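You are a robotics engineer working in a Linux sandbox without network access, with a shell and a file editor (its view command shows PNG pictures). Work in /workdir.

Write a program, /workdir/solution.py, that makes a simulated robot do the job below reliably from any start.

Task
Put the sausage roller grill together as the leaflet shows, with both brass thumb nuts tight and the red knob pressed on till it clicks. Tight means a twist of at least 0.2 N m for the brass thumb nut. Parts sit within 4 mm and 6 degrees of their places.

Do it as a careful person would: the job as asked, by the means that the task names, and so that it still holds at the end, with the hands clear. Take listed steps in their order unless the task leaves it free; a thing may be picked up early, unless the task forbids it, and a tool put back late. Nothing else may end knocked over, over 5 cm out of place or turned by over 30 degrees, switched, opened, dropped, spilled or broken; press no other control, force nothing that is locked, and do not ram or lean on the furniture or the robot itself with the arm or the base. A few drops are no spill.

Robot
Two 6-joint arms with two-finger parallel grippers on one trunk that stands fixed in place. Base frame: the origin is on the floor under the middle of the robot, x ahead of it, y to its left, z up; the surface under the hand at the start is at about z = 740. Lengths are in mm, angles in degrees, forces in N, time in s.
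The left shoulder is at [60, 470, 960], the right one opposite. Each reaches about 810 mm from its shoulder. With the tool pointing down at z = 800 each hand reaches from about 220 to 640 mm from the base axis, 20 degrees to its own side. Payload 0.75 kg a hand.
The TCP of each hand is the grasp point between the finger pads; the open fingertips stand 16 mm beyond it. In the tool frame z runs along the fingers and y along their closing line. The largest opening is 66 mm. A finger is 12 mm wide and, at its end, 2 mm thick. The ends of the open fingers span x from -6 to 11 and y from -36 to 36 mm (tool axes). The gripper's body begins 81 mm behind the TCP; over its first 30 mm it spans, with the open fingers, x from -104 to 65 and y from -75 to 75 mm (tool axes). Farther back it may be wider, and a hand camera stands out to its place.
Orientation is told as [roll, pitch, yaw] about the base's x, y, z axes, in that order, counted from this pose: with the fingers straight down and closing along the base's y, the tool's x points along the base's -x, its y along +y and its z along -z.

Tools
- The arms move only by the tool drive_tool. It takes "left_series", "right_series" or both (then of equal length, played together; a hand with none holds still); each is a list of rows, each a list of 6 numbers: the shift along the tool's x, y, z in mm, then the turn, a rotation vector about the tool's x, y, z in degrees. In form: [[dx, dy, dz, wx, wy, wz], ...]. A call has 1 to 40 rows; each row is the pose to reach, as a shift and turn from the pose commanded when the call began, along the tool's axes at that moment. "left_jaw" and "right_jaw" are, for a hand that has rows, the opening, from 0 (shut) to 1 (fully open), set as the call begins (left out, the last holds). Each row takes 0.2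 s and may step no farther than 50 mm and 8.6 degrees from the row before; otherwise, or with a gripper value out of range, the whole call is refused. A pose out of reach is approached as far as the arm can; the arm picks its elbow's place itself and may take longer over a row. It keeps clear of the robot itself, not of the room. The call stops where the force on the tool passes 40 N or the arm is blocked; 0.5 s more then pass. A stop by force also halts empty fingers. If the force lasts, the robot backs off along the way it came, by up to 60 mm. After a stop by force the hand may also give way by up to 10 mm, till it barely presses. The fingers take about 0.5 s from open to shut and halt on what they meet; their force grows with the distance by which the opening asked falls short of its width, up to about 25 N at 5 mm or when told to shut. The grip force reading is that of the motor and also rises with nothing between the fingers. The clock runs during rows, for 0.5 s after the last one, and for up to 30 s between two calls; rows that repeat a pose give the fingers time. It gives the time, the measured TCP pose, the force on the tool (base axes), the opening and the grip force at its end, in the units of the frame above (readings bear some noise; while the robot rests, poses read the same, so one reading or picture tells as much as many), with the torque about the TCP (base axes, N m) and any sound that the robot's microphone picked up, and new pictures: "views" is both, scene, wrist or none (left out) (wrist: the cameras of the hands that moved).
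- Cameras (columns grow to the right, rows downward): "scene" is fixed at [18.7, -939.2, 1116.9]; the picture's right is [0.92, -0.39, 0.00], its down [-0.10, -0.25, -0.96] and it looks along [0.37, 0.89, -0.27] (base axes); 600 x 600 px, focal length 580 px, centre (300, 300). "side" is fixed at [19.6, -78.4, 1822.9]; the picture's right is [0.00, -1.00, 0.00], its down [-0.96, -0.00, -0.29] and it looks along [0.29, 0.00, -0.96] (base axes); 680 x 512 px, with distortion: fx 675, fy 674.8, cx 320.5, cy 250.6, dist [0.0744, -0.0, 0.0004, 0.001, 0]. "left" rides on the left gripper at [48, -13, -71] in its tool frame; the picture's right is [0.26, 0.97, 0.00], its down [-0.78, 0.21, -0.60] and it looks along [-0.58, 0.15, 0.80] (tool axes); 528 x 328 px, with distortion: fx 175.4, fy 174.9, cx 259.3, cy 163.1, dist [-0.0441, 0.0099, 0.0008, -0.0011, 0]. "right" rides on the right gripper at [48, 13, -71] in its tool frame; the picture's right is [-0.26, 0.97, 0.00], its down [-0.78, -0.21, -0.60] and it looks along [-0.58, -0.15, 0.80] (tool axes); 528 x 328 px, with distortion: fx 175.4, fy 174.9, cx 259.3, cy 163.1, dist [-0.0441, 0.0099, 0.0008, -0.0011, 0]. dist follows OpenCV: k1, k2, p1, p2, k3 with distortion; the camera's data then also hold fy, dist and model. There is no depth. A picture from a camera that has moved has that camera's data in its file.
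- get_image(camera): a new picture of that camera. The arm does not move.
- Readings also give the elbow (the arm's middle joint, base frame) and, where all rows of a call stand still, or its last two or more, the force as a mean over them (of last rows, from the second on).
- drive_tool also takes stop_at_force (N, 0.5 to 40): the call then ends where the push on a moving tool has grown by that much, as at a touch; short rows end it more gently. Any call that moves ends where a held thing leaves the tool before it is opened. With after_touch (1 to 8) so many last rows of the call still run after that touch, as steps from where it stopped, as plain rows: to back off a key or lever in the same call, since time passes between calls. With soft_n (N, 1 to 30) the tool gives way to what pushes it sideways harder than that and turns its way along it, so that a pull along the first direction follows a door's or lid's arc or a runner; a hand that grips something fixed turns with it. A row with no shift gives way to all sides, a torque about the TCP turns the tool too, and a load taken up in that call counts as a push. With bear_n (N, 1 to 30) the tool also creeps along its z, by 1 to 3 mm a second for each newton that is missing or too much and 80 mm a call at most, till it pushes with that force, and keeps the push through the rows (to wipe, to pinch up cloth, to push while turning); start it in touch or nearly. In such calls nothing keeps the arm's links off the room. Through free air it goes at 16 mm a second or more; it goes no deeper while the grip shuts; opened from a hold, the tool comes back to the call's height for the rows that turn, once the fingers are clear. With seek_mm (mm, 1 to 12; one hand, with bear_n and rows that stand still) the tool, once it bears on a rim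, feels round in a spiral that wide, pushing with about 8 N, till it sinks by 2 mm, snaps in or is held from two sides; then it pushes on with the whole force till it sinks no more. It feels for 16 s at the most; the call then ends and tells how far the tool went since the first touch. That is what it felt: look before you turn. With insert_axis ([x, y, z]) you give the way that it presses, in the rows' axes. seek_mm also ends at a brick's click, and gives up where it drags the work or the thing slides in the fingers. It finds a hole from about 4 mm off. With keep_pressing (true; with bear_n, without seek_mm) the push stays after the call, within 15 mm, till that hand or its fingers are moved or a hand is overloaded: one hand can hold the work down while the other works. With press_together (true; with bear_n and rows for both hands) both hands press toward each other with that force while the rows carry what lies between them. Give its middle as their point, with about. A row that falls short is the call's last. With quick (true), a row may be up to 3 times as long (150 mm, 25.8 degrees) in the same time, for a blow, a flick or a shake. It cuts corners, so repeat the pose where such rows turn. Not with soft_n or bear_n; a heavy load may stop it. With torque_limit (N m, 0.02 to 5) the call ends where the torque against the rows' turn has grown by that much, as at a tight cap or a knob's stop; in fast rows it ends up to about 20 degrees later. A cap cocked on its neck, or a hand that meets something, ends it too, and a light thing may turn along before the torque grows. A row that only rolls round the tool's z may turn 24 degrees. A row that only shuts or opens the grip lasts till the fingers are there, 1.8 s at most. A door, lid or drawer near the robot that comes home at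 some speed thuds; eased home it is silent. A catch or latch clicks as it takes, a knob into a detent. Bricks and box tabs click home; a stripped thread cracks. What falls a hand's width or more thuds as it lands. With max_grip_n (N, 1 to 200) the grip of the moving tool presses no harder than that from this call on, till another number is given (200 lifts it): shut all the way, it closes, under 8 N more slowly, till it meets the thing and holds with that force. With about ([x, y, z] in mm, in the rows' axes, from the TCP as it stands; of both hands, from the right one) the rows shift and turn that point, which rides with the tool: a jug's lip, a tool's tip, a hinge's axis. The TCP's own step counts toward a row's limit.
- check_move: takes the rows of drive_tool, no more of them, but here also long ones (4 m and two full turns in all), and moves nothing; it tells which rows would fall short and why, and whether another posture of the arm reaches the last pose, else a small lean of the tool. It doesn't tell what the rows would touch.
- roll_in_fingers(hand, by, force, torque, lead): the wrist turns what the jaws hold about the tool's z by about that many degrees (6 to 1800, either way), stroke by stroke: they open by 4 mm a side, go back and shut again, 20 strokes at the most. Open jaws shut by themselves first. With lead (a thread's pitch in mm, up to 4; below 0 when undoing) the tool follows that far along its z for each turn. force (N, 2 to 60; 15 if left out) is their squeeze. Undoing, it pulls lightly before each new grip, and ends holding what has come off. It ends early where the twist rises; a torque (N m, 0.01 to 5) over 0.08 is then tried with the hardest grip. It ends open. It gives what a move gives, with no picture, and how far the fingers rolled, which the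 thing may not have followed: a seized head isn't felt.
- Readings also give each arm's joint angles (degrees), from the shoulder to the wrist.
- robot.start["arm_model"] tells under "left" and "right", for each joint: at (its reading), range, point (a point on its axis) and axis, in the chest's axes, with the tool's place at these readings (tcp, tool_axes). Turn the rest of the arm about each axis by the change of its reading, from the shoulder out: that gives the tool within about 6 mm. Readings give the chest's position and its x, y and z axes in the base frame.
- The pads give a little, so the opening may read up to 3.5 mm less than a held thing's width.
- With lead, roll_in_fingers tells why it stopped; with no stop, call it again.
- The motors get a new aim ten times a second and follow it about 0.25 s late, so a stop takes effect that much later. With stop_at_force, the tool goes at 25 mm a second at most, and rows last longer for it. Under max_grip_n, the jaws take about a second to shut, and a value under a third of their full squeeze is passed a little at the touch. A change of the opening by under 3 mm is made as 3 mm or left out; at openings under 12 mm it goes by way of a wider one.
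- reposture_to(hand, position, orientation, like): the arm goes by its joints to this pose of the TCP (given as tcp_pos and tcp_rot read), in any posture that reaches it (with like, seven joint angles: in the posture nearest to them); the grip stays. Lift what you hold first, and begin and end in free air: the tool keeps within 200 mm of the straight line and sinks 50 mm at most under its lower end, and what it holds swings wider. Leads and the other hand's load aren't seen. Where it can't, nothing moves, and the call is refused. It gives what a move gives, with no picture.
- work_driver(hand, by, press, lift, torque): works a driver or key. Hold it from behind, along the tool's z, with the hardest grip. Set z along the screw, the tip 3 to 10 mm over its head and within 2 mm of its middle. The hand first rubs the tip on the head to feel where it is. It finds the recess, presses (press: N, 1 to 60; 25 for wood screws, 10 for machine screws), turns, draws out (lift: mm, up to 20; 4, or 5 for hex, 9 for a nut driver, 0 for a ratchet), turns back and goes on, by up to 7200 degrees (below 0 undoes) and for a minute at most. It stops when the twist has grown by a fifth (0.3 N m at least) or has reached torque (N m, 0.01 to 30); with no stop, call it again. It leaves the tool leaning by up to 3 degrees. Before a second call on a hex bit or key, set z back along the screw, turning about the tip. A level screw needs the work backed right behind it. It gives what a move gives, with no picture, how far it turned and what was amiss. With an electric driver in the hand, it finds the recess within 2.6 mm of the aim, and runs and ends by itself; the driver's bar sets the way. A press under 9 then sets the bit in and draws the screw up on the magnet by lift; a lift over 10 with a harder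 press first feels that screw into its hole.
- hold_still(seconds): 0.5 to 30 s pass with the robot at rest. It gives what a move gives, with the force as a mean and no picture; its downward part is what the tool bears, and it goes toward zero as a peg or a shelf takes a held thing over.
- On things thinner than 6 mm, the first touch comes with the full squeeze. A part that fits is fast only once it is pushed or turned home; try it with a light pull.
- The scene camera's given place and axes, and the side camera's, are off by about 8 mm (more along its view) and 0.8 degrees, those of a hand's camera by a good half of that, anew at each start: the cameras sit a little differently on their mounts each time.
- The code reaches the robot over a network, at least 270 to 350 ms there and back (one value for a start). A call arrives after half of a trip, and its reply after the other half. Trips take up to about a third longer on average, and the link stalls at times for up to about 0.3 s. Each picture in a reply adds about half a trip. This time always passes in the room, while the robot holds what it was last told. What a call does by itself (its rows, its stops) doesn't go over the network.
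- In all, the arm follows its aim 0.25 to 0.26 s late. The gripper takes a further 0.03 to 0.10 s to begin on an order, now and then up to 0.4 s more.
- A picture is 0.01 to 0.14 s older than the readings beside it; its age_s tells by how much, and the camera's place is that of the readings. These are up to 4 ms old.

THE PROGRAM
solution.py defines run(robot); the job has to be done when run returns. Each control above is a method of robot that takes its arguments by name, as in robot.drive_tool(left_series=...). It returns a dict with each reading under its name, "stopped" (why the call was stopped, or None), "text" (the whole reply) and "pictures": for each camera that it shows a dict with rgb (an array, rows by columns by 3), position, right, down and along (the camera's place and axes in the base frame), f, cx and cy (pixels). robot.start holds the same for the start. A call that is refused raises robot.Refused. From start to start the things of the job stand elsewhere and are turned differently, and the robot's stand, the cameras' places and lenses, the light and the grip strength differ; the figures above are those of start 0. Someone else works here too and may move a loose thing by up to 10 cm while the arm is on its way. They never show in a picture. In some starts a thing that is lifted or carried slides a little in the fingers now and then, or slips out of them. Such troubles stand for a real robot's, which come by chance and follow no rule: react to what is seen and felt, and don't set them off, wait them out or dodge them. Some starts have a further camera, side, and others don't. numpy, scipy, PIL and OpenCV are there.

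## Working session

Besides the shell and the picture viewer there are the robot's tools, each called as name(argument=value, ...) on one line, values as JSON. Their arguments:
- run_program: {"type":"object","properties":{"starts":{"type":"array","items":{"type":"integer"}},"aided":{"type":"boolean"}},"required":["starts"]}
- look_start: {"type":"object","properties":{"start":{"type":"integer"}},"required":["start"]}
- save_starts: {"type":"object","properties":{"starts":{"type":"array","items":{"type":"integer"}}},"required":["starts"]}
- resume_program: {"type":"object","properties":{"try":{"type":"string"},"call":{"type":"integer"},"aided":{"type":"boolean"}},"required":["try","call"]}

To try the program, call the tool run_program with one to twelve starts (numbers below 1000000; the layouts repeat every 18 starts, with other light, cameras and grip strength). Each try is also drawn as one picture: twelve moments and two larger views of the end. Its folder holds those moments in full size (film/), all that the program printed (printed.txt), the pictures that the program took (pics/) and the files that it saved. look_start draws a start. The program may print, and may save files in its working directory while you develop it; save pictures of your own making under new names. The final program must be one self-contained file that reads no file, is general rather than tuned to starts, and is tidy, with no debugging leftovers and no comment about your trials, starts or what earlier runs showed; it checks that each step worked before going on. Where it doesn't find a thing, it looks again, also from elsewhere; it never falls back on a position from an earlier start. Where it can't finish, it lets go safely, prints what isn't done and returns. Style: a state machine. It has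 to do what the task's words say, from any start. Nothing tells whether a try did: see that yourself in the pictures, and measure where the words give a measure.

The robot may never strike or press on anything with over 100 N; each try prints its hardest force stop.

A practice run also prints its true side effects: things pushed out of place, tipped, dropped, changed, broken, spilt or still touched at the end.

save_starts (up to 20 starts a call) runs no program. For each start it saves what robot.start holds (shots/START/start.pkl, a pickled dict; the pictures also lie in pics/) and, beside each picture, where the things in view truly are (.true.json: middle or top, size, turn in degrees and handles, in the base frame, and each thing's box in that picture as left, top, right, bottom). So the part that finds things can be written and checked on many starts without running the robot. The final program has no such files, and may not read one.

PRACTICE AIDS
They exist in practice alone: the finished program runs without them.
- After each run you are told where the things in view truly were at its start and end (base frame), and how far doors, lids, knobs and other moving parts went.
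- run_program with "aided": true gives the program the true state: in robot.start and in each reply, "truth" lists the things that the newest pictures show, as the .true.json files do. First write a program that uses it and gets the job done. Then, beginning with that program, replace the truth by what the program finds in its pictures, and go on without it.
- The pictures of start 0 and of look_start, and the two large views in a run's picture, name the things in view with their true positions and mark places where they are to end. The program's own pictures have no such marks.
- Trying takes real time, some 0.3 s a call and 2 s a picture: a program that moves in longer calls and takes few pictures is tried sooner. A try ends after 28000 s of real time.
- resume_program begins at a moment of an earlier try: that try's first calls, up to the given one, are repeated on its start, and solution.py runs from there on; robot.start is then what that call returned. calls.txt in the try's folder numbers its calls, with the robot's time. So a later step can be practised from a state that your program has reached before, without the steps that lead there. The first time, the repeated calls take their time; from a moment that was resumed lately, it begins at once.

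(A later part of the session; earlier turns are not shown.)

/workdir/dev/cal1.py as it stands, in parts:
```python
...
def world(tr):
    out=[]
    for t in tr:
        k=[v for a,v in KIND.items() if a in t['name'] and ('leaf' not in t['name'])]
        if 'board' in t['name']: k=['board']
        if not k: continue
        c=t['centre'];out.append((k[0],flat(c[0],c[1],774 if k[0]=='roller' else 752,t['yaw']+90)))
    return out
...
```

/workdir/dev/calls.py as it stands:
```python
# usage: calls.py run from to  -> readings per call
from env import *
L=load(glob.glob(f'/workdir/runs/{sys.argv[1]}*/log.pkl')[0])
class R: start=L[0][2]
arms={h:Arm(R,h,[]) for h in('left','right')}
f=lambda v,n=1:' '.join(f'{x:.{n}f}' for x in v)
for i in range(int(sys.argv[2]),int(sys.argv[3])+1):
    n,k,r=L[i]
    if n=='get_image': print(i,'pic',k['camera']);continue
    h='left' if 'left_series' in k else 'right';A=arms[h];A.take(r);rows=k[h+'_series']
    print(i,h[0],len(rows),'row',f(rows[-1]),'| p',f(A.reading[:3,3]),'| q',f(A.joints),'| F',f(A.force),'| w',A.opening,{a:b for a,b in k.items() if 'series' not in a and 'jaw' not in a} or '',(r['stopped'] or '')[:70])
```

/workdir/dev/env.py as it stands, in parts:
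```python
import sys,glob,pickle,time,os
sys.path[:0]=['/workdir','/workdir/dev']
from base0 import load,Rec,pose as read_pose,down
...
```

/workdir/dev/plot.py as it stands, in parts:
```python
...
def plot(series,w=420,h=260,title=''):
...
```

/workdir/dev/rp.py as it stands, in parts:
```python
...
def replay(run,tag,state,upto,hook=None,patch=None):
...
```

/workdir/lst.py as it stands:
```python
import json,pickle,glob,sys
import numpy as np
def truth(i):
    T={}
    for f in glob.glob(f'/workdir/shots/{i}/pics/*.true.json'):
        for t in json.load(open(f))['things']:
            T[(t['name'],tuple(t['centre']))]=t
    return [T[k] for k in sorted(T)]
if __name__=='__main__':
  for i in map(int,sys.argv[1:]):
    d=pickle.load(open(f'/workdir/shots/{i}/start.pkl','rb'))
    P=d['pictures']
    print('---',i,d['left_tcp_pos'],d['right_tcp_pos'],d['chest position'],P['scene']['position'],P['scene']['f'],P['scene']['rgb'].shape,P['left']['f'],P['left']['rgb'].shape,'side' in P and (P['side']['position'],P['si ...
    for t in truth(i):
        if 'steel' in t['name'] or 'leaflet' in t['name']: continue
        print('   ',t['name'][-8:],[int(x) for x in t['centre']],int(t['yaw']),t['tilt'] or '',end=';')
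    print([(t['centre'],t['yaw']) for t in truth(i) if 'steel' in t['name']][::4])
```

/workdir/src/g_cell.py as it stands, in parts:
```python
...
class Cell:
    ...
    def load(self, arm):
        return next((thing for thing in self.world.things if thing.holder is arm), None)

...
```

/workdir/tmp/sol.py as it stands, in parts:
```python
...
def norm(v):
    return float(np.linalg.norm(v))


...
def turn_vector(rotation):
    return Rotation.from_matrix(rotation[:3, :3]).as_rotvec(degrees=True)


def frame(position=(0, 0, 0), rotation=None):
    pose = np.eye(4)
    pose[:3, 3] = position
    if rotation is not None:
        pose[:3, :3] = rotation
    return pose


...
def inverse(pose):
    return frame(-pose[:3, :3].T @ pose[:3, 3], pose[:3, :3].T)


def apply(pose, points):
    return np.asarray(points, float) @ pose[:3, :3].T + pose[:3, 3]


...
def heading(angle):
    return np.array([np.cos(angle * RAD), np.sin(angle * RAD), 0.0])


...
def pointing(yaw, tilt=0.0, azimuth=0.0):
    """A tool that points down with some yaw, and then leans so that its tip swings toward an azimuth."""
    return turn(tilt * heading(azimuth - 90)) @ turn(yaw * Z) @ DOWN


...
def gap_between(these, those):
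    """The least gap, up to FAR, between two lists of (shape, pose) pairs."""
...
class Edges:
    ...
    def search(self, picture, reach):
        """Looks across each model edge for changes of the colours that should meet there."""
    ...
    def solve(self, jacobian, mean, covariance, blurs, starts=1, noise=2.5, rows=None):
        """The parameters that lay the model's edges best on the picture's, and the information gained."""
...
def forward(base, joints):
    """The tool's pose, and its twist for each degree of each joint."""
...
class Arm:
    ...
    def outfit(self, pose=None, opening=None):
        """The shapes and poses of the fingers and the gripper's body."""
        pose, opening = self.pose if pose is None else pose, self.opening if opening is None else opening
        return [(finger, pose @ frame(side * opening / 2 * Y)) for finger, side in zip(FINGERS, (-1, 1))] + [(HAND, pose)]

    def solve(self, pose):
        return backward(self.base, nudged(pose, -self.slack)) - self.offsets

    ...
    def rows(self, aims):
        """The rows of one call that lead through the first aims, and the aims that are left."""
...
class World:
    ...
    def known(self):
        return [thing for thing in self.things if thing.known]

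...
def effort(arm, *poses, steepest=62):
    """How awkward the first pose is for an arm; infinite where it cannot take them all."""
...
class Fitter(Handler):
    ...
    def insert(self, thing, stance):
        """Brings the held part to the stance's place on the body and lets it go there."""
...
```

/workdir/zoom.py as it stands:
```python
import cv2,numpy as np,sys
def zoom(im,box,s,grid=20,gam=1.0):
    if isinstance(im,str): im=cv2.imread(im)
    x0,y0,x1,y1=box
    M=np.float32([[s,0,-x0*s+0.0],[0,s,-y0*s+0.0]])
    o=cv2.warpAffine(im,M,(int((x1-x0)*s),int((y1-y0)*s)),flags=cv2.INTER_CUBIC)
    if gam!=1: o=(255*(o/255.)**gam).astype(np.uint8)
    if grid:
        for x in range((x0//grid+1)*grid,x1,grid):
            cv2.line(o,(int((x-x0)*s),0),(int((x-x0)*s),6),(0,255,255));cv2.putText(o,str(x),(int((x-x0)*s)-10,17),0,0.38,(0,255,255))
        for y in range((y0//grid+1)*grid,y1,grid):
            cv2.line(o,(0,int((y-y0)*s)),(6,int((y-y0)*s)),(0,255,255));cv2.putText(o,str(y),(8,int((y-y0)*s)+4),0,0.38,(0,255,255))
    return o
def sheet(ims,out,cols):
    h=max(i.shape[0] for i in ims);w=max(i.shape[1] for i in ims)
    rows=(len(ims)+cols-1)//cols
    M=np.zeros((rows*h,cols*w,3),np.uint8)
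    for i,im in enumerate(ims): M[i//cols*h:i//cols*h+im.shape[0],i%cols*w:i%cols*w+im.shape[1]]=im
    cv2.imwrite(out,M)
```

View /workdir/tmp/a.png

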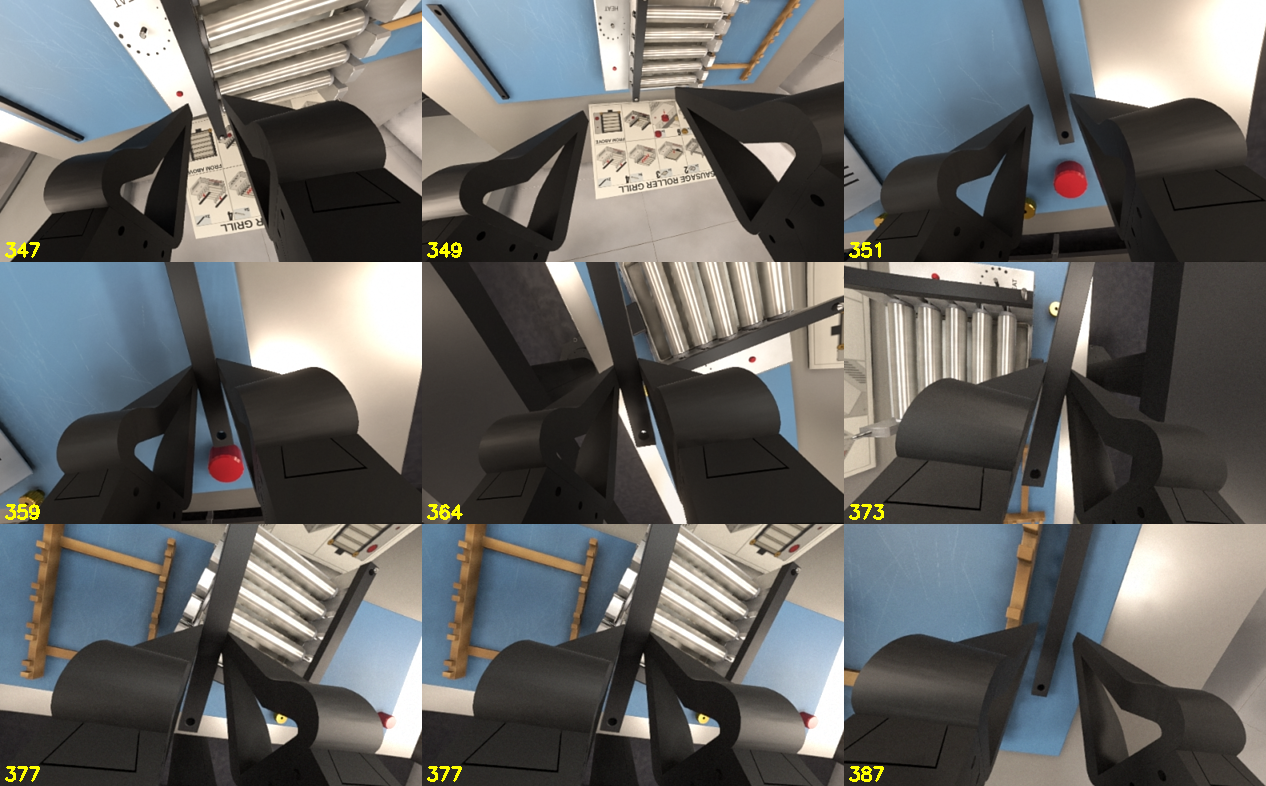

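View /workdir/runs/024_start45/film.png

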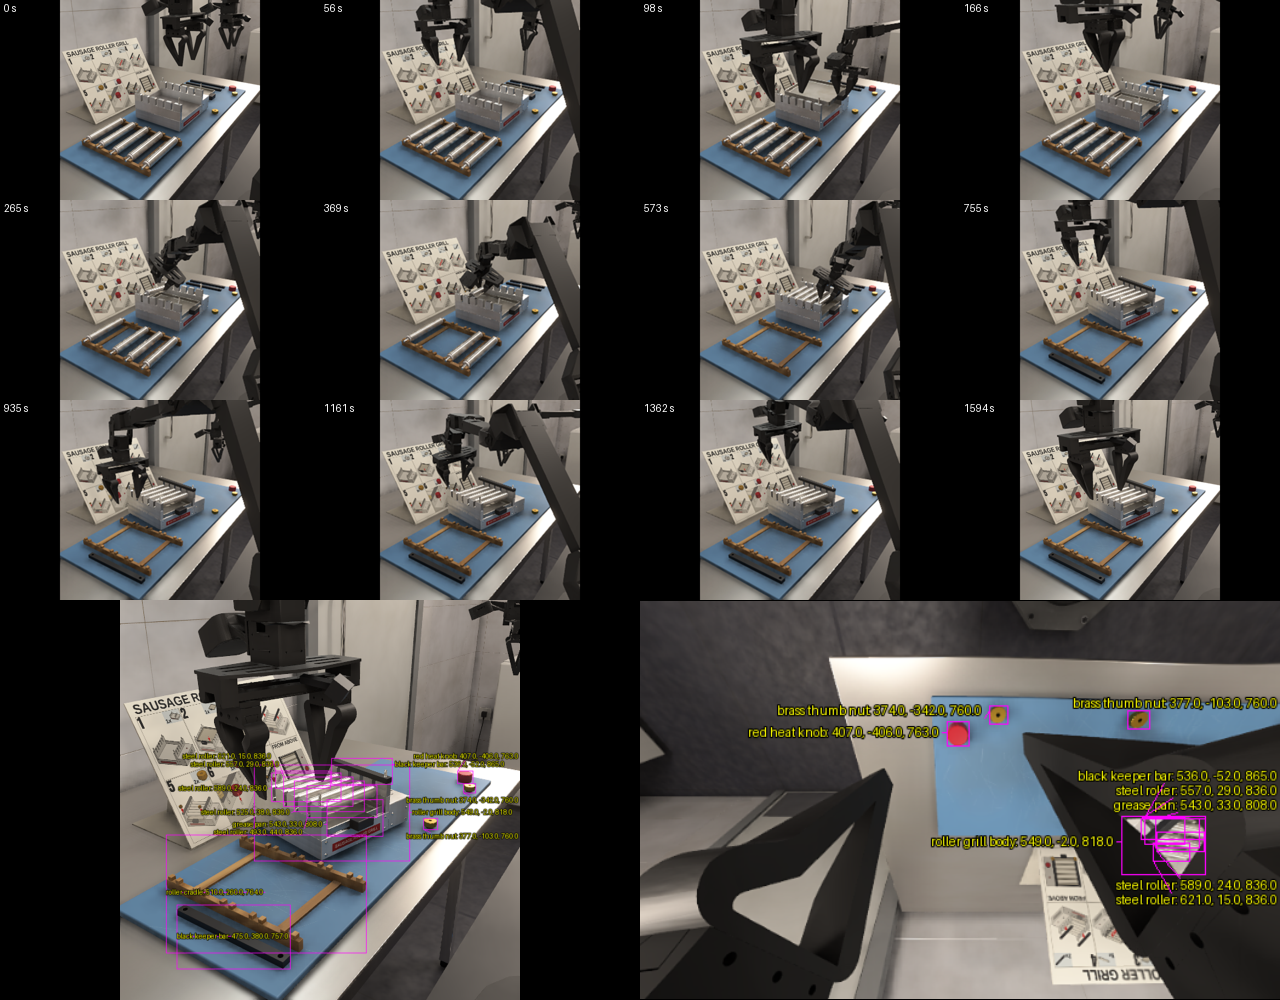

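```bash
cd /workdir; cat > solution.py <<'EOF'
import sys;sys.path.insert(0,'/workdir/dev')
from env import *
def run(robot):
    A=Arm(robot,'right',[]);rng=np.random.default_rng(1);out=[]
    while len(out)<500:
        r=rng.uniform(170,400);az=rng.uniform(-25,75)
        p=A.shoulder[:3,3]*(1,1,0)+r*heading(az)+rng.choice([760,760,790,880,950])*Z
        T=frame(p,pointing(rng.uniform(-180,180),rng.uniform(0,62),az+rng.uniform(-100,100)))
        if effort(A,T)==np.inf: continue
        w=apply(T,-HAND_LENGTH*Z)-A.shoulder[:3,3]
        if norm(w[:2])>290: continue
        q=A.solve(T);rows=[]
        for s in np.linspace(0,1,9)[1:]:
            st=inverse(A.reading)@forward(A.shoulder,A.joints+(q-A.joints)*s)[0];rows.append(np.r_[st[:3,3],turn_vector(st)].tolist())
        try: t=robot.check_move(right_series=rows)['text']
        except robot.Refused as e: t='REFUSED '+str(e)
        out.append((T,q,t))
    pickle.dump(out,open('probe.pkl','wb'))
    print(collections.Counter(re.sub(r'[-\d.]+','#',t)[:260] for _,_,t in out).most_common(6))
EOF
```

```text
(no output)
```

run_program(starts=[0])

```text
start 0: the program ran to its end; ended at 183 s after 500 calls; force stops 0; side effects: none; picture: runs/025_start0/film.png
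truly, at the start (base frame, mm): roller grill body middle [412.0, -67.0, 818.0], turned 167.0 degrees; grease pan middle [448.0, -295.0, 762.0], turned -90.0 degrees; steel roller middle [295.0, 215.0, 774.0], turned -90.0 degrees; steel roller middle [353.0, 215.0, 774.0], turned -90.0 degrees; steel roller middle [411.0, 215.0, 774.0], turned -90.0 degrees; steel roller middle [469.0, 215.0, 774.0], turned -90.0 degrees; steel roller middle [527.0, 215.0, 774.0], turned -90.0 degrees; black keeper bar middle [450.0, -412.0, 757.0], turned -90.0 degrees; black keeper bar middle [450.0, -462.0, 757.0], turned -90.0 degrees; brass thumb nut middle [266.0, -227.0, 760.0], turned -48.0 degrees; brass thumb nut middle [272.0, -346.0, 760.0], turned 149.0 degrees; red heat knob middle [293.0, -439.0, 763.0], turned -131.0 degrees; roller cradle middle [410.0, 215.0, 764.0], turned -90.0 degrees; blue prep board middle [410.0, -60.0, 746.0], turned -90.0 degrees; roller grill leaflet middle [692.0, -14.0, 873.0], turned -88.0 degrees
truly, at the end (base frame, mm): roller grill body middle [412.0, -67.0, 818.0], turned 167.0 degrees; grease pan middle [448.0, -295.0, 762.0], turned -90.0 degrees; steel roller middle [295.0, 215.0, 774.0], turned -90.0 degrees; steel roller middle [353.0, 215.0, 774.0], turned -90.0 degrees; steel roller middle [411.0, 215.0, 774.0], turned -90.0 degrees; steel roller middle [469.0, 215.0, 774.0], turned -90.0 degrees; steel roller middle [527.0, 215.0, 774.0], turned -90.0 degrees; black keeper bar middle [450.0, -412.0, 757.0], turned -90.0 degrees; black keeper bar middle [450.0, -462.0, 757.0], turned -90.0 degrees; brass thumb nut middle [266.0, -227.0, 760.0], turned -48.0 degrees; brass thumb nut middle [272.0, -346.0, 760.0], turned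 149.0 degrees; red heat knob middle [293.0, -439.0, 763.0], turned -131.0 degrees; roller cradle middle [410.0, 215.0, 764.0], turned -90.0 degrees; blue prep board middle [410.0, -60.0, 746.0], turned -90.0 degrees; roller grill leaflet middle [692.0, -14.0, 873.0], turned -88.0 degrees
[('every row is in reach', 300), ("right hand would fall short: row # (row #: the arm would meet the robot's body; short by # mm and # degrees; no clear posture reaches the last pose from here; it does with the tool turned by [#, #, #] degrees about the base axes)", 39), ("right hand would fall short: row #, #, # (row #: the arm would meet the robot's body; short by # mm and # degrees; no clear posture reaches the last pose from here)", 29), ("right hand would fall short: row #, # (row #: the arm would meet the robot's body; short by # mm and # degrees; no clear posture reaches the last pose from here)", 29), ('right hand would fall short: row # (row #: joint # at its end (# is at the shoulder); short by # mm and # degrees; another posture of the arm reaches the last pose)', 27), ('right hand would fall short: row #, # (row #: joint # at its end (# is at the shoulder); short by # mm and # degrees; another posture of the arm reaches the last pose)', 16)]
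```

```bash
cd /workdir; export OMP_NUM_THREADS=1 OPENBLAS_NUM_THREADS=1; cat > dev/t15.py <<'EOF'
from env import *
out=pickle.load(open('/workdir/runs/025_start0/probe.pkl','rb'))
S=np.array([60,-470,960.])
class R: start=pickle.load(open('/workdir/shots/0/start.pkl','rb'))
A=Arm(R,'right',[]);S=A.shoulder[:3,3];print(S)
print(collections.Counter(re.sub(r'by [-\d.]+','#',re.sub(r'row [\d, ]+','',t))[26:90] for _,_,t in out).most_common(8))
D=[]
for T,q,t in out:
    lab=0 if 'every' in t else 1 if 'body' in t and re.search(r'8 \(',t) else 2 if re.search(r'8 \(',t) else 0
    sk=apply(T,HAND.skin)-S
    D.append((lab,np.hypot(sk[:,0],sk[:,1]).min(),norm((apply(T,-HAND_LENGTH*Z)-S)[:2]),T[2,3],*q))
D=np.array(D)
for lab in range(3):
    d=D[D[:,0]==lab];print(lab,len(d));print(np.percentile(d[:,1:],[0,5,25,50,75,95,100],axis=0).round())
import matplotlib;matplotlib.use('Agg');import matplotlib.pyplot as plt
f,ax=plt.subplots(1,3,figsize=(13,4))
for lab,c in enumerate('grb'):
    d=D[D[:,0]==lab];ax[0].plot(d[:,1],d[:,2],c+'.');ax[1].plot(d[:,6],d[:,2],c+'.');ax[2].plot(d[:,6],d[:,5],c+'.')
plt.savefig('/workdir/tmp/a.png',dpi=80)
EOF
python dev/t15.py
```

```text
[  60.1 -469.8  960.1]
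[('', 300), ('t: (: joint 6 at its end (1 is at the shoulder); short # mm and ', 57), ("t: (: the arm would meet the robot's body; short # mm and 2.0 de", 15), ("t: (: the arm would meet the robot's body; short # mm and 3.0 de", 12), ("t: (: the arm would meet the robot's body; short # mm and 4.0 de", 11), ("t: (: the arm would meet the robot's body; short # mm and 6.0 de", 9), ("t: (: the arm would meet the robot's body; short # mm and 7.0 de", 8), ("t: (: the arm can't take that pose from this posture; short # mm", 8)]
0 300
[[  30.   68.  760.  -61.  -48.   22. -138.   12. -166.]
 [  74.  129.  760.  -37.  -24.   27.  -79.   17. -149.]
 [ 123.  191.  790.   -7.   -8.   35.  -25.   28.  -80.]
 [ 158.  227.  880.   16.    7.   40.    6.   46.  -11.]
 [ 188.  259.  950.   38.   26.   47.   48.   60.   70.]
 [ 228.  282.  950.   75.   41.   58.  109.   75.  138.]
 [ 253.  289.  950.  109.   50.   69.  144.   94.  167.]]
1 129
[[   2.   70.  760.  -82.  -36.   31. -140.   13. -167.]
 [  49.  111.  760.  -33.    9.   34. -111.   16. -154.]
 [  84.  153.  760.   18.   22.   43.  -64.   27.  -94.]
 [ 107.  197.  760.   51.   30.   51.  -15.   42.  -17.]
 [ 146.  231.  790.   73.   40.   59.   56.   52.   57.]
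 [ 207.  283.  790.  103.   50.   66.  123.   64.  134.]
 [ 231.  290.  880.  114.   61.   70.  145.   79.  165.]]
2 71
[[  18.   86.  760.  -57.  -42.   30. -138.   13. -166.]
 [  34.  120.  760.  -38.  -26.   31. -123.   16. -161.]
 [  82.  175.  760.   -2.   -3.   40.  -83.   33. -133.]
 [ 122.  213.  790.   40.   23.   45.  -44.   46. -116.]
 [ 152.  243.  915.   65.   35.   53.   11.   55.    1.]
 [ 182.  282.  950.   97.   49.   66.  125.   73.  160.]
 [ 223.  287.  950.  100.   54.   69.  138.   81.  165.]]Traceback (most recent call last):
  File "/workdir/dev/t15.py", line 15, in <module>
    import matplotlib;matplotlib.use('Agg');import matplotlib.pyplot as plt
    ^^^^^^^^^^^^^^^^^
ModuleNotFoundError: No module named 'matplotlib'
```

```bash
cd /workdir; export OMP_NUM_THREADS=1 OPENBLAS_NUM_THREADS=1; cat > dev/t15.py <<'EOF'
from env import *
out=pickle.load(open('/workdir/runs/025_start0/probe.pkl','rb'))
class R: start=pickle.load(open('/workdir/shots/0/start.pkl','rb'))
A=Arm(R,'right',[]);S=A.shoulder[:3,3]
print(R.start['arm_model']['right']['range'])
im=np.full((450,1350,3),255,np.uint8)
for T,q,t in out:
    lab=0 if 'every' in t else 1 if 'body' in t else 2
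    w=apply(T,-HAND_LENGTH*Z)-S;c=[(0,160,0),(0,0,255),(255,0,0)][lab]
    e=forward(A.shoulder,q)
    cv2.circle(im,(int(norm(w[:2])*1.4),int(250-w[2]*1.4)),2,c,-1)
    cv2.circle(im,(int(450+q[2]*6),int(225-q[1]*3.5)),2,c,-1)
    cv2.circle(im,(int(1125+q[3]*1.4),int(440-q[4]*4)),2,c,-1)
cv2.imwrite('/workdir/tmp/a.png',im)
for T,q,t in [o for o in out if 'joint' in o[2]][:6]+[o for o in out if "can't" in o[2]][:3]: print(q.round(),t[26:150])
EOF
python dev/t15.py
```

```text
[[-175.0, 175.0], [-104.0, 70.0], [0.0, 0.0], [2.0, 178.0], [-175.0, 175.0], [-105.0, 126.0], [-175.0, 175.0]]
[  40.    6.   40.  -29.   13. -128.] t: row 8 (row 8: joint 6 at its end (1 is at the shoulder); short by 2.0 mm and 18.0 degrees; another posture of the arm rea
[100.  -3.  43. -49.  79. -80.] t: row 8 (row 8: joint 6 at its end (1 is at the shoulder); short by 5.0 mm and 79.0 degrees; another posture of the arm rea
[  41.  -14.   62.  -66.   31. -122.] t: row 7, 8 (row 7: joint 6 at its end (1 is at the shoulder); short by 6.0 mm and 45.0 degrees; no clear posture reaches th
[  42.   13.   30.  -42.   46. -136.] t: row 8 (row 8: joint 6 at its end (1 is at the shoulder); short by 4.0 mm and 39.0 degrees; another posture of the arm rea
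[  50.   -7.   31.   18.   74. -142.] t: row 8 (row 8: joint 6 at its end (1 is at the shoulder); short by 5.0 mm and 47.0 degrees; another posture of the arm rea
[  -3.   24.   48.  -35.   18. -166.] t: row 8 (row 8: joint 6 at its end (1 is at the shoulder); short by 3.0 mm and 12.0 degrees; another posture of the arm rea
[-28.  32.  47.  94.  32. 102.] t: row 7, 8 (row 7: the arm can't take that pose from this posture; short by 20.0 mm and 85.0 degrees; another posture of th
[  12.   37.   39. -110.   32.  -68.] t: row 8 (row 8: the arm can't take that pose from this posture; short by 17.0 mm and 86.0 degrees; another posture of the a
[  48.   54.   57. -108.   65.  -96.] t: row 6, 7, 8 (row 6: the arm can't take that pose from this posture; short by 16.0 mm and 130.0 degrees; no clear posture 
```

View /workdir/tmp/a.png

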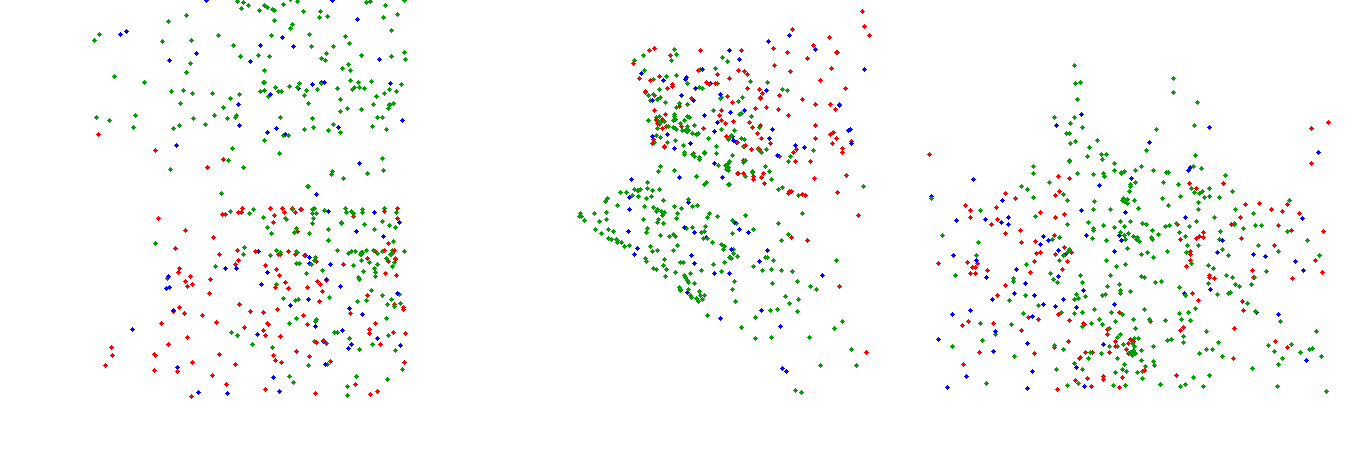

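```bash
cd /workdir; export OMP_NUM_THREADS=1 OPENBLAS_NUM_THREADS=1; cat > dev/t15.py <<'EOF'
from env import *
out=pickle.load(open('/workdir/runs/025_start0/probe.pkl','rb'))
class R: start=pickle.load(open('/workdir/shots/0/start.pkl','rb'))
A=Arm(R,'right',[]);S=A.shoulder[:3,3]
im=np.full((700,1350,3),255,np.uint8)
for T,q,t in out:
    lab=0 if 'every' in t else 1 if 'body' in t else 2
    if lab==2: continue
    c=[(0,160,0),(0,0,255),(255,0,0)][lab]
    sk=apply(T,HAND.skin);p=sk[sk[:,0].argmin()];w=apply(T,-HAND_LENGTH*Z)
    cv2.circle(im,(int(100+p[0]),int(100-p[1])),2,c,-1)
    cv2.circle(im,(int(500+p[0]),int(1300-p[2])),2,c,-1)
    cv2.circle(im,(int(950+w[0]),int(1300-w[2])),2,c,-1)
    cv2.circle(im,(int(950+T[0,3]),int(1400-T[2,3])),2,c,-1)
cv2.imwrite('/workdir/tmp/a.png',im)
EOF
python dev/t15.py
```

```text
(no output)
```

View /workdir/tmp/a.png

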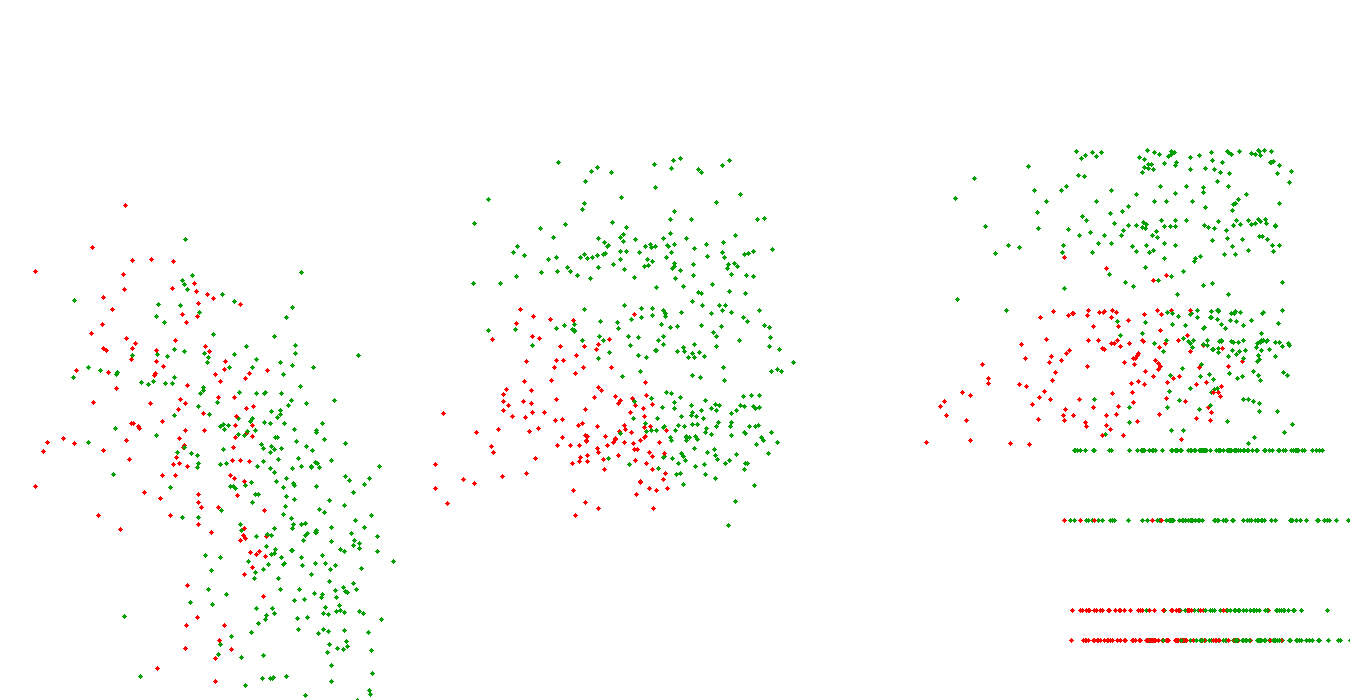

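```bash
cd /workdir; export OMP_NUM_THREADS=1 OPENBLAS_NUM_THREADS=1; cat > dev/t15.py <<'EOF'
from env import *
out=pickle.load(open('/workdir/runs/025_start0/probe.pkl','rb'))
S=np.array([60,-470,960.])
out=[(T,q,'body' in t,t) for T,q,t in out if 'every' in t or 'body' in t]
sk=np.array([apply(T,HAND.skin) for T,*_ in out]);lab=np.array([o[2] for o in out])
res=[]
for a in range(120,200,5):
  for b in range(800,960,10):
    box=((sk[...,0]<a)&(sk[...,2]<b)).any(1)
    for R in range(0,180,15):
      for h in (900,940,980,1020):
        hit=box|((np.hypot(sk[...,0]-60,sk[...,1]+470)<R)&(sk[...,2]<h)).any(1)
        res.append(((lab&~hit).sum(),(hit&~lab).sum(),a,b,R,h))
for w in (1,4,20): print(sorted(res,key=lambda r:w*r[0]+r[1])[:4])
EOF
python dev/t15.py; python - <<'EOF'
import sys;sys.path.insert(0,'/workdir')
from lst import truth
for s in range(18):
    t=truth(s);g=lambda n:[(round(x['centre'][0]),round(x['centre'][1]))+((round(x['yaw']),) if n in('body',) else ())+(('T%d'%x['tilt'],) if x.get('tilt') else ()) for x in t if n in x['name']]
    print(s,g('body'),g('board'),'nuts',g('nut'),'knob',g('knob'),'pan',g('pan'),'cr',g('cradle'))
EOF
```

```text
[(np.int64(14), np.int64(8), 155, 860, 105, 900), (np.int64(8), np.int64(15), 155, 870, 105, 900), (np.int64(7), np.int64(16), 155, 880, 105, 900), (np.int64(7), np.int64(17), 155, 860, 120, 900)]
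[(np.int64(1), np.int64(24), 155, 880, 120, 900), (np.int64(1), np.int64(25), 155, 890, 120, 900), (np.int64(1), np.int64(25), 160, 870, 120, 900), (np.int64(1), np.int64(25), 160, 880, 120, 900)]
[(np.int64(0), np.int64(29), 170, 870, 120, 900), (np.int64(0), np.int64(30), 170, 870, 90, 940), (np.int64(0), np.int64(31), 170, 870, 75, 980), (np.int64(0), np.int64(31), 170, 900, 0, 900)]
0 [(412, -67, 167)] [(410, -60)] nuts [(266, -227), (272, -346)] knob [(293, -439)] pan [(448, -295)] cr [(410, 215)]
1 [(520, -61, -90)] [(510, -60)] nuts [(362, -126), (366, -383)] knob [(370, -442)] pan [(548, -295)] cr [(510, 215)]
2 [(470, -111, -90)] [(460, -110)] nuts [(290, -43, 'T54'), (317, -406)] knob [(348, -477)] pan [(498, -345)] cr [(460, 165)]
3 [(466, -63, -91)] [(456, -62)] nuts [(282, -82, 'T90'), (333, -320)] knob [(331, -369)] pan [(490, -298)] cr [(460, 213)]
4 [(461, -111, -90)] [(451, -111)] nuts [(308, -251), (352, -363)] knob [(338, -499)] pan [(489, -346)] cr [(452, 164)]
5 [(420, -61, -90)] [(410, -60)] nuts [(270, -159), (292, -320)] knob [(312, -415)] pan [(448, -295)] cr [(410, 215)]
6 [(468, -72, -90)] [(460, -60)] nuts [(322, -138), (341, -343)] knob [(345, -438)] pan [(498, -295)] cr [(460, 215)]
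7 [(520, -61, -90)] [(510, -60)] nuts [(384, -515, 'T90'), (400, -335)] knob [(412, -413)] pan [(548, -295)] cr [(510, 215)]
8 [(468, -99, -90)] [(458, -99)] nuts [(305, -124), (349, -380)] knob [(325, -507)] pan [(497, -333)] cr [(457, 176)]
9 [(520, -11, -90)] [(510, -10)] nuts [(374, -342), (377, -103)] knob [(407, -406)] pan [(548, -245)] cr [(510, 265)]
10 [(533, -95, 80)] [(509, -111)] nuts [(381, 9), (405, -506)] knob [(390, -377)] pan [(549, -346)] cr [(507, 164)]
11 [(438, -54, 26)] [(460, -60)] nuts [(320, -235), (342, -320)] knob [(345, -395)] pan [(498, -295)] cr [(460, 215)]
12 [(413, -61, -89)] [(403, -61)] nuts [(269, -178), (289, -322)] knob [(294, -397)] pan [(445, -295)] cr [(399, 214)]
13 [(452, -92, -91)] [(442, -91)] nuts [(299, -56), (403, -443)] knob [(333, -473)] pan [(476, -327)] cr [(448, 183)]
14 [(478, -78, 11)] [(460, -110)] nuts [(306, -284), (342, -370)] knob [(345, -445)] pan [(498, -345)] cr [(460, 165)]
15 [(470, -111, -90)] [(460, -110)] nuts [(306, -206), (339, -498)] knob [(320, -426)] pan [(498, -345)] cr [(460, 165)]
16 [(534, -161, -93)] [(510, -160)] nuts [(341, -169, 'T59'), (376, -427)] knob [(365, -501)] pan [(548, -395)] cr [(510, 115)]
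17 [(457, 62, -91)] [(447, 63)] nuts [(311, -13), (338, -283)] knob [(335, -344)] pan [(483, -173)] cr [(451, 338)]
```

```bash
cd /workdir; export OMP_NUM_THREADS=1 OPENBLAS_NUM_THREADS=1; grep -n "" runs/024_start45/log.txt | sed -n '/== fit roller 1/,/== fetch roller 2/p' | grep -v "track" | cut -c1-200 | head -40; python dev/calls.py 024_start45 110 137 | cut -c1-170
```

```text
95:== fit roller 1 202.5 call 113
98:  aside 1 0.73/40
99:  aside -1 0.00/0
102:  steer [[-0.2, -2.0, -1.6], [9.1, -2.7, -13.5]] 0.48/4
105:  steer [[0.1, -0.6, -0.5], [-0.3, -0.7, 0.1]] 0.35/7
108:  lowered [[-1.0, 2.6, -13.6], [0.9, 2.6, -12.8]] [-4.7  3.4 -1.3]
109:  down [[-1.3, -3.7, 11.3], [2.1, -3.7, 10.6]] [0.1 0.1 8.1]
112:  released True [[-1.3, -3.4, 10.2], [1.8, -3.5, 8.3]]
115:  confirmed [[-2.3, -3.4, 7.5], [1.0, -3.4, 5.9]]
116:TROUBLE in fit: roller 1 is not in its place
117:checkpoint trouble137 call 137
118:== recover roller 1 243.5 call 137
123:== fetch roller 1 254.4 call 145
124:plan [('l', 37, [0.0, 1.0, 11.0]), ('l', 36, [0.0, 1.0, 11.0])]
128:  gripped roller 20.8 [-0.6 -0.4 -1.   0.1 -0.  -0.3]
129:TROUBLE in fetch: the grip on the roller missed
130:checkpoint trouble153 call 153
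131:== recover roller 1 272.8 call 153
136:== fetch roller 1 288.4 call 162
137:plan [('l', 37, [0.0, 1.0, 11.0]), ('l', 36, [0.0, 1.0, 11.0])]
141:  gripped roller 21.2 [-0.1 -0.6  0.1 -0.1  0.   0.5]
144:== fit roller 1 308.1 call 172
147:  aside 1 0.76/42
148:  aside -1 0.64/1
151:  steer [[0.7, -0.3, -1.6], [0.3, -0.3, -1.2]] 0.51/1
154:  lowered [[0.8, 2.2, -9.1], [0.1, 2.2, -8.3]] [-4.1  3.1 -0.6]
155:  down [[-0.5, -2.0, 11.5], [1.8, -2.0, 10.6]] [-3.5  4.9 10. ]
158:  released True [[-0.2, -1.4, 0.5], [0.0, -1.4, 1.0]]
159:checkpoint roller1in call 187
160:== fasten roller 1 331.8 call 187
161:== check roller 1 331.8 call 187
162:  checked [-0.1 -1.4  0.7]
163:== choose roller 2 331.8 call 187
164:checkpoint roller2 call 187
165:== fetch roller 2 331.8 call 187
110 l 4 row 1.3 0.8 15.5 -0.2 -0.1 -0.2 | p 567.4 262.8 781.4 | q -15.7 59.6 -30.8 -21.5 57.7 87.6 | F -8.7 1.5 2.7 | w 39.2  
111 l 4 row 0.0 0.0 0.0 0.0 0.0 0.0 | p 568.6 262.1 781.2 | q -15.8 59.6 -30.7 -21.6 57.2 87.8 | F 2.1 0.3 3.2 | w 24.0  
112 l 3 row -15.0 4.9 -42.6 -1.3 -0.2 0.1 | p 566.6 263.0 806.1 | q -15.8 56.9 -30.9 -20.7 60.3 85.8 | F 0.0 -0.4 -6.4 | w 24.0  
113 pic left
114 l 13 row -256.9 15.5 1.7 -27.4 -0.5 10.2 | p 577.0 14.1 911.4 | q -42.6 62.9 -57.5 5.5 48.3 53.3 | F 1.6 -1.5 1.2 | w 24.0  
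115 pic left
116 l 2 row 9.8 28.3 6.1 -0.5 0.2 -0.5 | p 607.1 26.7 911.3 | q -39.9 69.0 -69.5 3.9 54.1 56.3 | F -15.1 12.4 -2.1 | w 24.0  
117 pic left
118 l 4 row -26.7 -38.0 -37.6 -0.6 -1.4 0.2 | p 549.2 11.6 907.6 | q -44.6 57.8 -47.5 7.3 44.1 49.6 | F 14.0 -13.0 -2.9 | w 24.0  
119 pic left
120 l 5 row 25.5 6.5 43.2 0.2 0.5 0.3 | p 581.9 19.3 890.8 | q -41.9 63.3 -54.2 5.5 44.0 53.3 | F -10.4 10.1 -0.9 | w 24.0  
121 l 2 row -0.9 -13.3 6.6 1.4 0.4 0.6 | p 577.6 17.1 884.9 | q -42.3 63.4 -53.4 5.5 43.6 53.4 | F 1.1 -1.0 0.5 | w 24.0  
122 l 2 row 1.8 6.2 -1.2 -0.6 -0.1 -0.4 | p 577.5 18.2 883.0 | q -42.2 63.5 -53.3 5.5 43.6 53.6 | F -12.7 12.3 -2.0 | w 24.0  
123 l 2 row -0.6 0.9 0.0 -0.1 -0.1 -0.0 | p 578.8 17.4 882.8 | q -42.2 63.9 -54.1 5.4 44.0 53.7 | F -13.1 10.2 -1.0 | w 24.0  
124 pic left
125 l 2 row -5.2 -1.4 -9.3 -0.1 5.6 -0.9 | p 572.7 17.4 890.5 | q -44.2 64.7 -57.9 12.3 50.3 46.5 | F -12.4 12.0 -1.8 | w 24.0  
126 l 2 row 4.0 4.0 0.8 -0.3 0.1 -0.4 | p 575.9 19.7 890.8 | q -43.9 65.1 -58.6 12.5 50.7 46.5 | F -0.5 0.0 0.2 | w 24.0  
127 l 2 row -5.5 -3.3 -1.1 0.5 -0.3 1.1 | p 574.3 17.4 891.0 | q -44.2 65.3 -59.1 12.5 51.1 46.9 | F -12.2 13.6 -2.4 | w 24.0  
128 pic left
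129 l 24 row 8.6 -8.2 12.5 0.7 0.3 -0.1 | p 574.3 20.5 874.9 | q -43.8 66.0 -57.8 12.0 49.9 47.7 | F -4.7 3.4 -1.3 | w 24.0  
130 pic left
131 l 5 row -1.7 -13.2 19.1 -0.9 -0.2 -0.5 | p 574.0 14.2 863.8 | q -44.3 66.6 -56.1 13.4 46.2 46.6 | F 0.1 0.1 8.1 | w 24.0  
132 l 3 row 0.0 0.0 0.0 0.0 0.0 0.0 | p 574.0 14.3 863.8 | q -44.4 66.6 -56.2 13.6 46.3 46.7 | F -4.6 3.8 -0.5 | w 29.2  
133 l 3 row -4.2 12.2 -59.4 -1.3 -1.0 -0.3 | p 553.0 25.1 896.4 | q -45.1 58.2 -46.4 14.4 45.3 43.3 | F 12.7 -12.1 -0.6 | w 29.2  
134 pic left
135 l 17 row 322.4 -121.7 -337.3 16.0 36.0 -75.9 | p 327.2 430.2 1039.2 | q -10.0 -6.4 11.2 2.1 83.7 6.4 | F 6.5 -1.6 2.1 | w 29.2  
136 r 13 row -269.5 314.7 15.1 -15.0 -25.2 0.4 | p 514.9 -51.8 1005.7 | q 43.4 48.3 -52.0 -2.9 66.9 29.1 | F -9.3 -9.1 -3.7 | w 66.0  
137 pic right
```

```bash
cd /workdir; export OMP_NUM_THREADS=1 OPENBLAS_NUM_THREADS=1; cat > dev/t16.py <<'EOF'
from rp import *
env.log=lambda *a:None
A=replay('024_start45','roller1','fetch',131)
arm=A.left;B=inverse(A.body.pose);T=B@arm.pose
print(T.round(2))
for name,(sh,P) in zip(('f-','f+','hand'),arm.outfit()):
    for t in A.world.known():
        if t.holder is arm: continue
        g=gap_between([(sh,P)],[(t.shape,t.pose)])
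        if g<30:
            pts=apply(inverse(t.pose)@P,sh.skin);d=np.array([t.shape.gap(p[None]) for p in pts]);print(name,t.kind,round(g,1),'tool pt',sh.skin[d.argmin()].round(),'body pt',pts[d.argmin()].round())
    print(name,'room',gap_between([(sh,P)],[(ROOM,A.board.pose)]))
r=A.load(arm);print((B@r.pose).round(2))
EOF
python dev/t16.py; python - <<'EOF'
import cv2
im=cv2.imread('/workdir/runs/024_start45/film/04_265s.png');print(im.shape)
cv2.imwrite('/workdir/tmp/a.png',cv2.resize(im[130:420,170:520],None,fx=3,fy=3,interpolation=cv2.INTER_CUBIC))
EOF
```

```text
end 132 drive_tool
[[  0.15   0.86   0.49  55.88]
 [  0.96  -0.01  -0.27  30.56]
 [ -0.23   0.52  -0.83 111.63]
 [  0.     0.     0.     1.  ]]
f- roller 0.2 tool pt [ 9. -0. 16.] body pt [-12.   6.   2.]
f- room 30.0
f+ roller -0.2 tool pt [ 9.  0. 16.] body pt [12.  6.  2.]
f+ room 30.0
hand body 22.1 tool pt [ 30. -75. -86.] body pt [-46.  84. 137.]
hand room 30.0
(400, 640, 3)Traceback (most recent call last):
  File "/workdir/dev/t16.py", line 13, in <module>
    r=A.load(arm);print((B@r.pose).round(2))
                           ^^^^^^
AttributeError: 'NoneType' object has no attribute 'pose'
```

View /workdir/tmp/a.png

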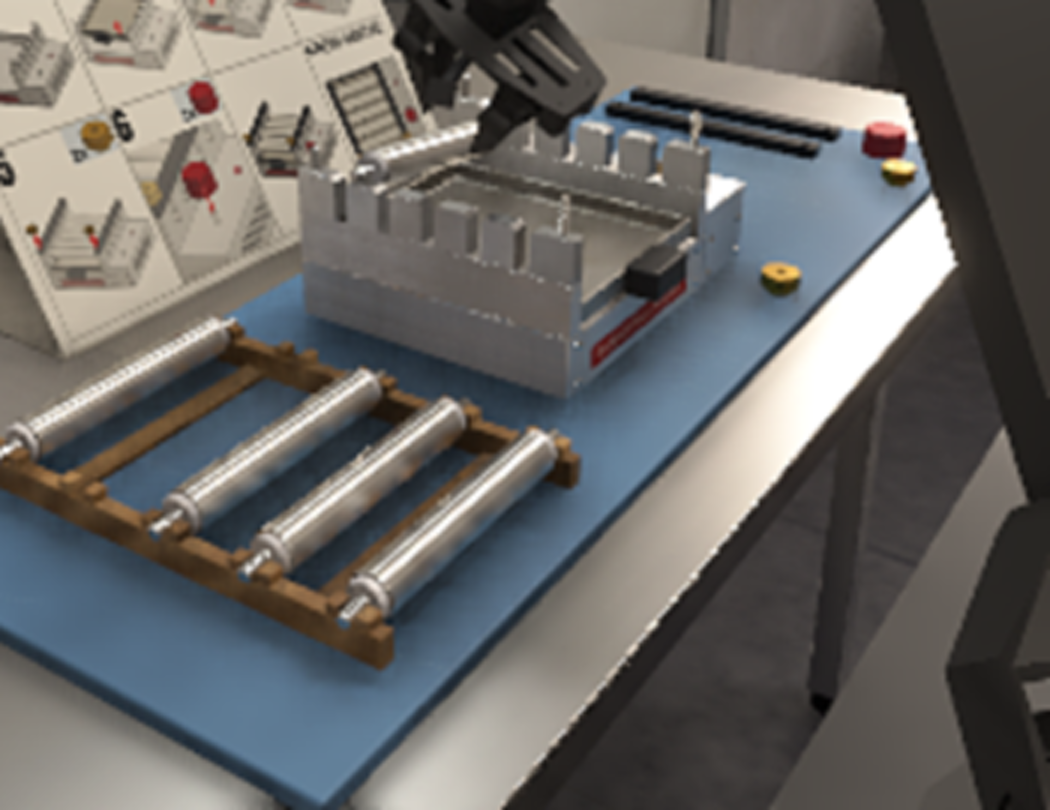

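```bash
cd /workdir; grep -n "strokes\|TROUBLE" runs/024_start29/log.txt; grep "stroke h\|strokes\|tighten\|TROUBLE" runs/024_start29/log.txt | cut -c1-130 | sed -n '1,12p;24,62p'; python - <<'EOF'
import json
d=json.load(open('/workdir/shots/9/pics/'+[f for f in __import__('os').listdir('/workdir/shots/9/pics') if f.endswith('true.json')][0]))
print(type(d), (d[0] if isinstance(d,list) else {k:str(v)[:300] for k,v in d.items()}))
EOF
```

```text
27:TROUBLE in fetch: the pan has been moved
391:strokes right 14.999999999999996 0 -156
416:TROUBLE in fasten: the grip on the nut missed
427:strokes right 0.0 90 -240
469:strokes right 0.0 96 -234
TROUBLE in fetch: the pan has been moved
strokes right 14.999999999999996 0 -156
  stroke h 6.1 0.69 w 25.7 to -156 [0.  0.3 3.3] [-14.1 -12.1   1.7] [0.14 0.01 0.07] 0.04
  stroke h 4.8 0.62 w 25.4 to -156 [ 2.2 -1.9  1.6] [-12. -12.   0.] [ 0.16 -0.1   0.09] 0.03
  stroke h 4.2 0.67 w 25.4 to -156 [ 1.  -0.6 -1.3] [-13.9 -12.2  -1.9] [ 0.29 -0.09  0.07] -0.01
  stroke h 3.8 0.67 w 25.7 to -157 [ 1.9 -1.3  1. ] [-14.  -13.4   0.6] [ 0.22 -0.06  0.04] -0.02
  stroke h 3.4 0.67 w 25.9 to -156 [ 3.1 -2.7  0.5] [ -9.6 -11.5  -0.3] [ 0.2  -0.2   0.06] -0.03
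  stroke h 3.0 0.69 w 25.6 to -156 [ 1.1 -1.1  0.7] [-11.7 -12.3   0.5] [ 0.19 -0.25  0.09] -0.0
  stroke h 2.7 0.69 w 25.4 to -156 [ 2.4 -2.6  0.2] [-10.  -11.6   0. ] [ 0.3  -0.18  0.05] -0.05
  stroke h 2.3 0.63 w 25.4 to -156 [ 4.1 -3.6  6.5] [-13.  -13.3   6.7] [0.03 0.02 0.08] 0.08
TROUBLE in fasten: the grip on the nut missed
strokes right 0.0 90 -240
  stroke h 2.5 0.68 w 25.2 to -234 [ 0.1 -0.4 -1. ] [3.5 2.9 6.9] [-0.15  0.16  0.  ] 0.01
  stroke h 1.6 0.68 w 25.2 to -233 [ 0.3  0.4 -1.1] [1.7 1.7 4.1] [-0.15  0.17  0.  ] 0.01
  stroke h 0.6 0.71 w 25.2 to -107 [-0.1 -0.6 -0.8] [ 0.3 -0.2 -0.1] [-0.05 -0.1  -0.16] -0.16
    tighten -111 [-0.2 -0.5 -0.7 -0.4  0.   3.5] [ 3.4  3.1 -9.7] [ 0.22 -0.05  0.22] 0.21 25.2
    tighten -115 [-0.3 -0.5 -0.7 -0.4  0.   4.1] [ 7.4  6.6 -9.1] [-0.22  0.06  0.4 ] 0.4 25.2
<class 'dict'> {'time_s': '0.0', 'things': "[{'name': 'roller grill body', 'centre': [520.0, -11.0, 818.0], 'size': [247.0, 200.0, 132.0], 'yaw': -90.0, 'tilt': 0, 'foot_top_z': [752.0, 884.0], 'box': [268, 194, 415, 348]}, {'name': 'grease pan', 'centre': [548.0, -245.0, 762.0], 'size': [155.0, 214.0, 20.0], 'yaw': -90.0, 'tilt': 0, 'foot_to"}
```

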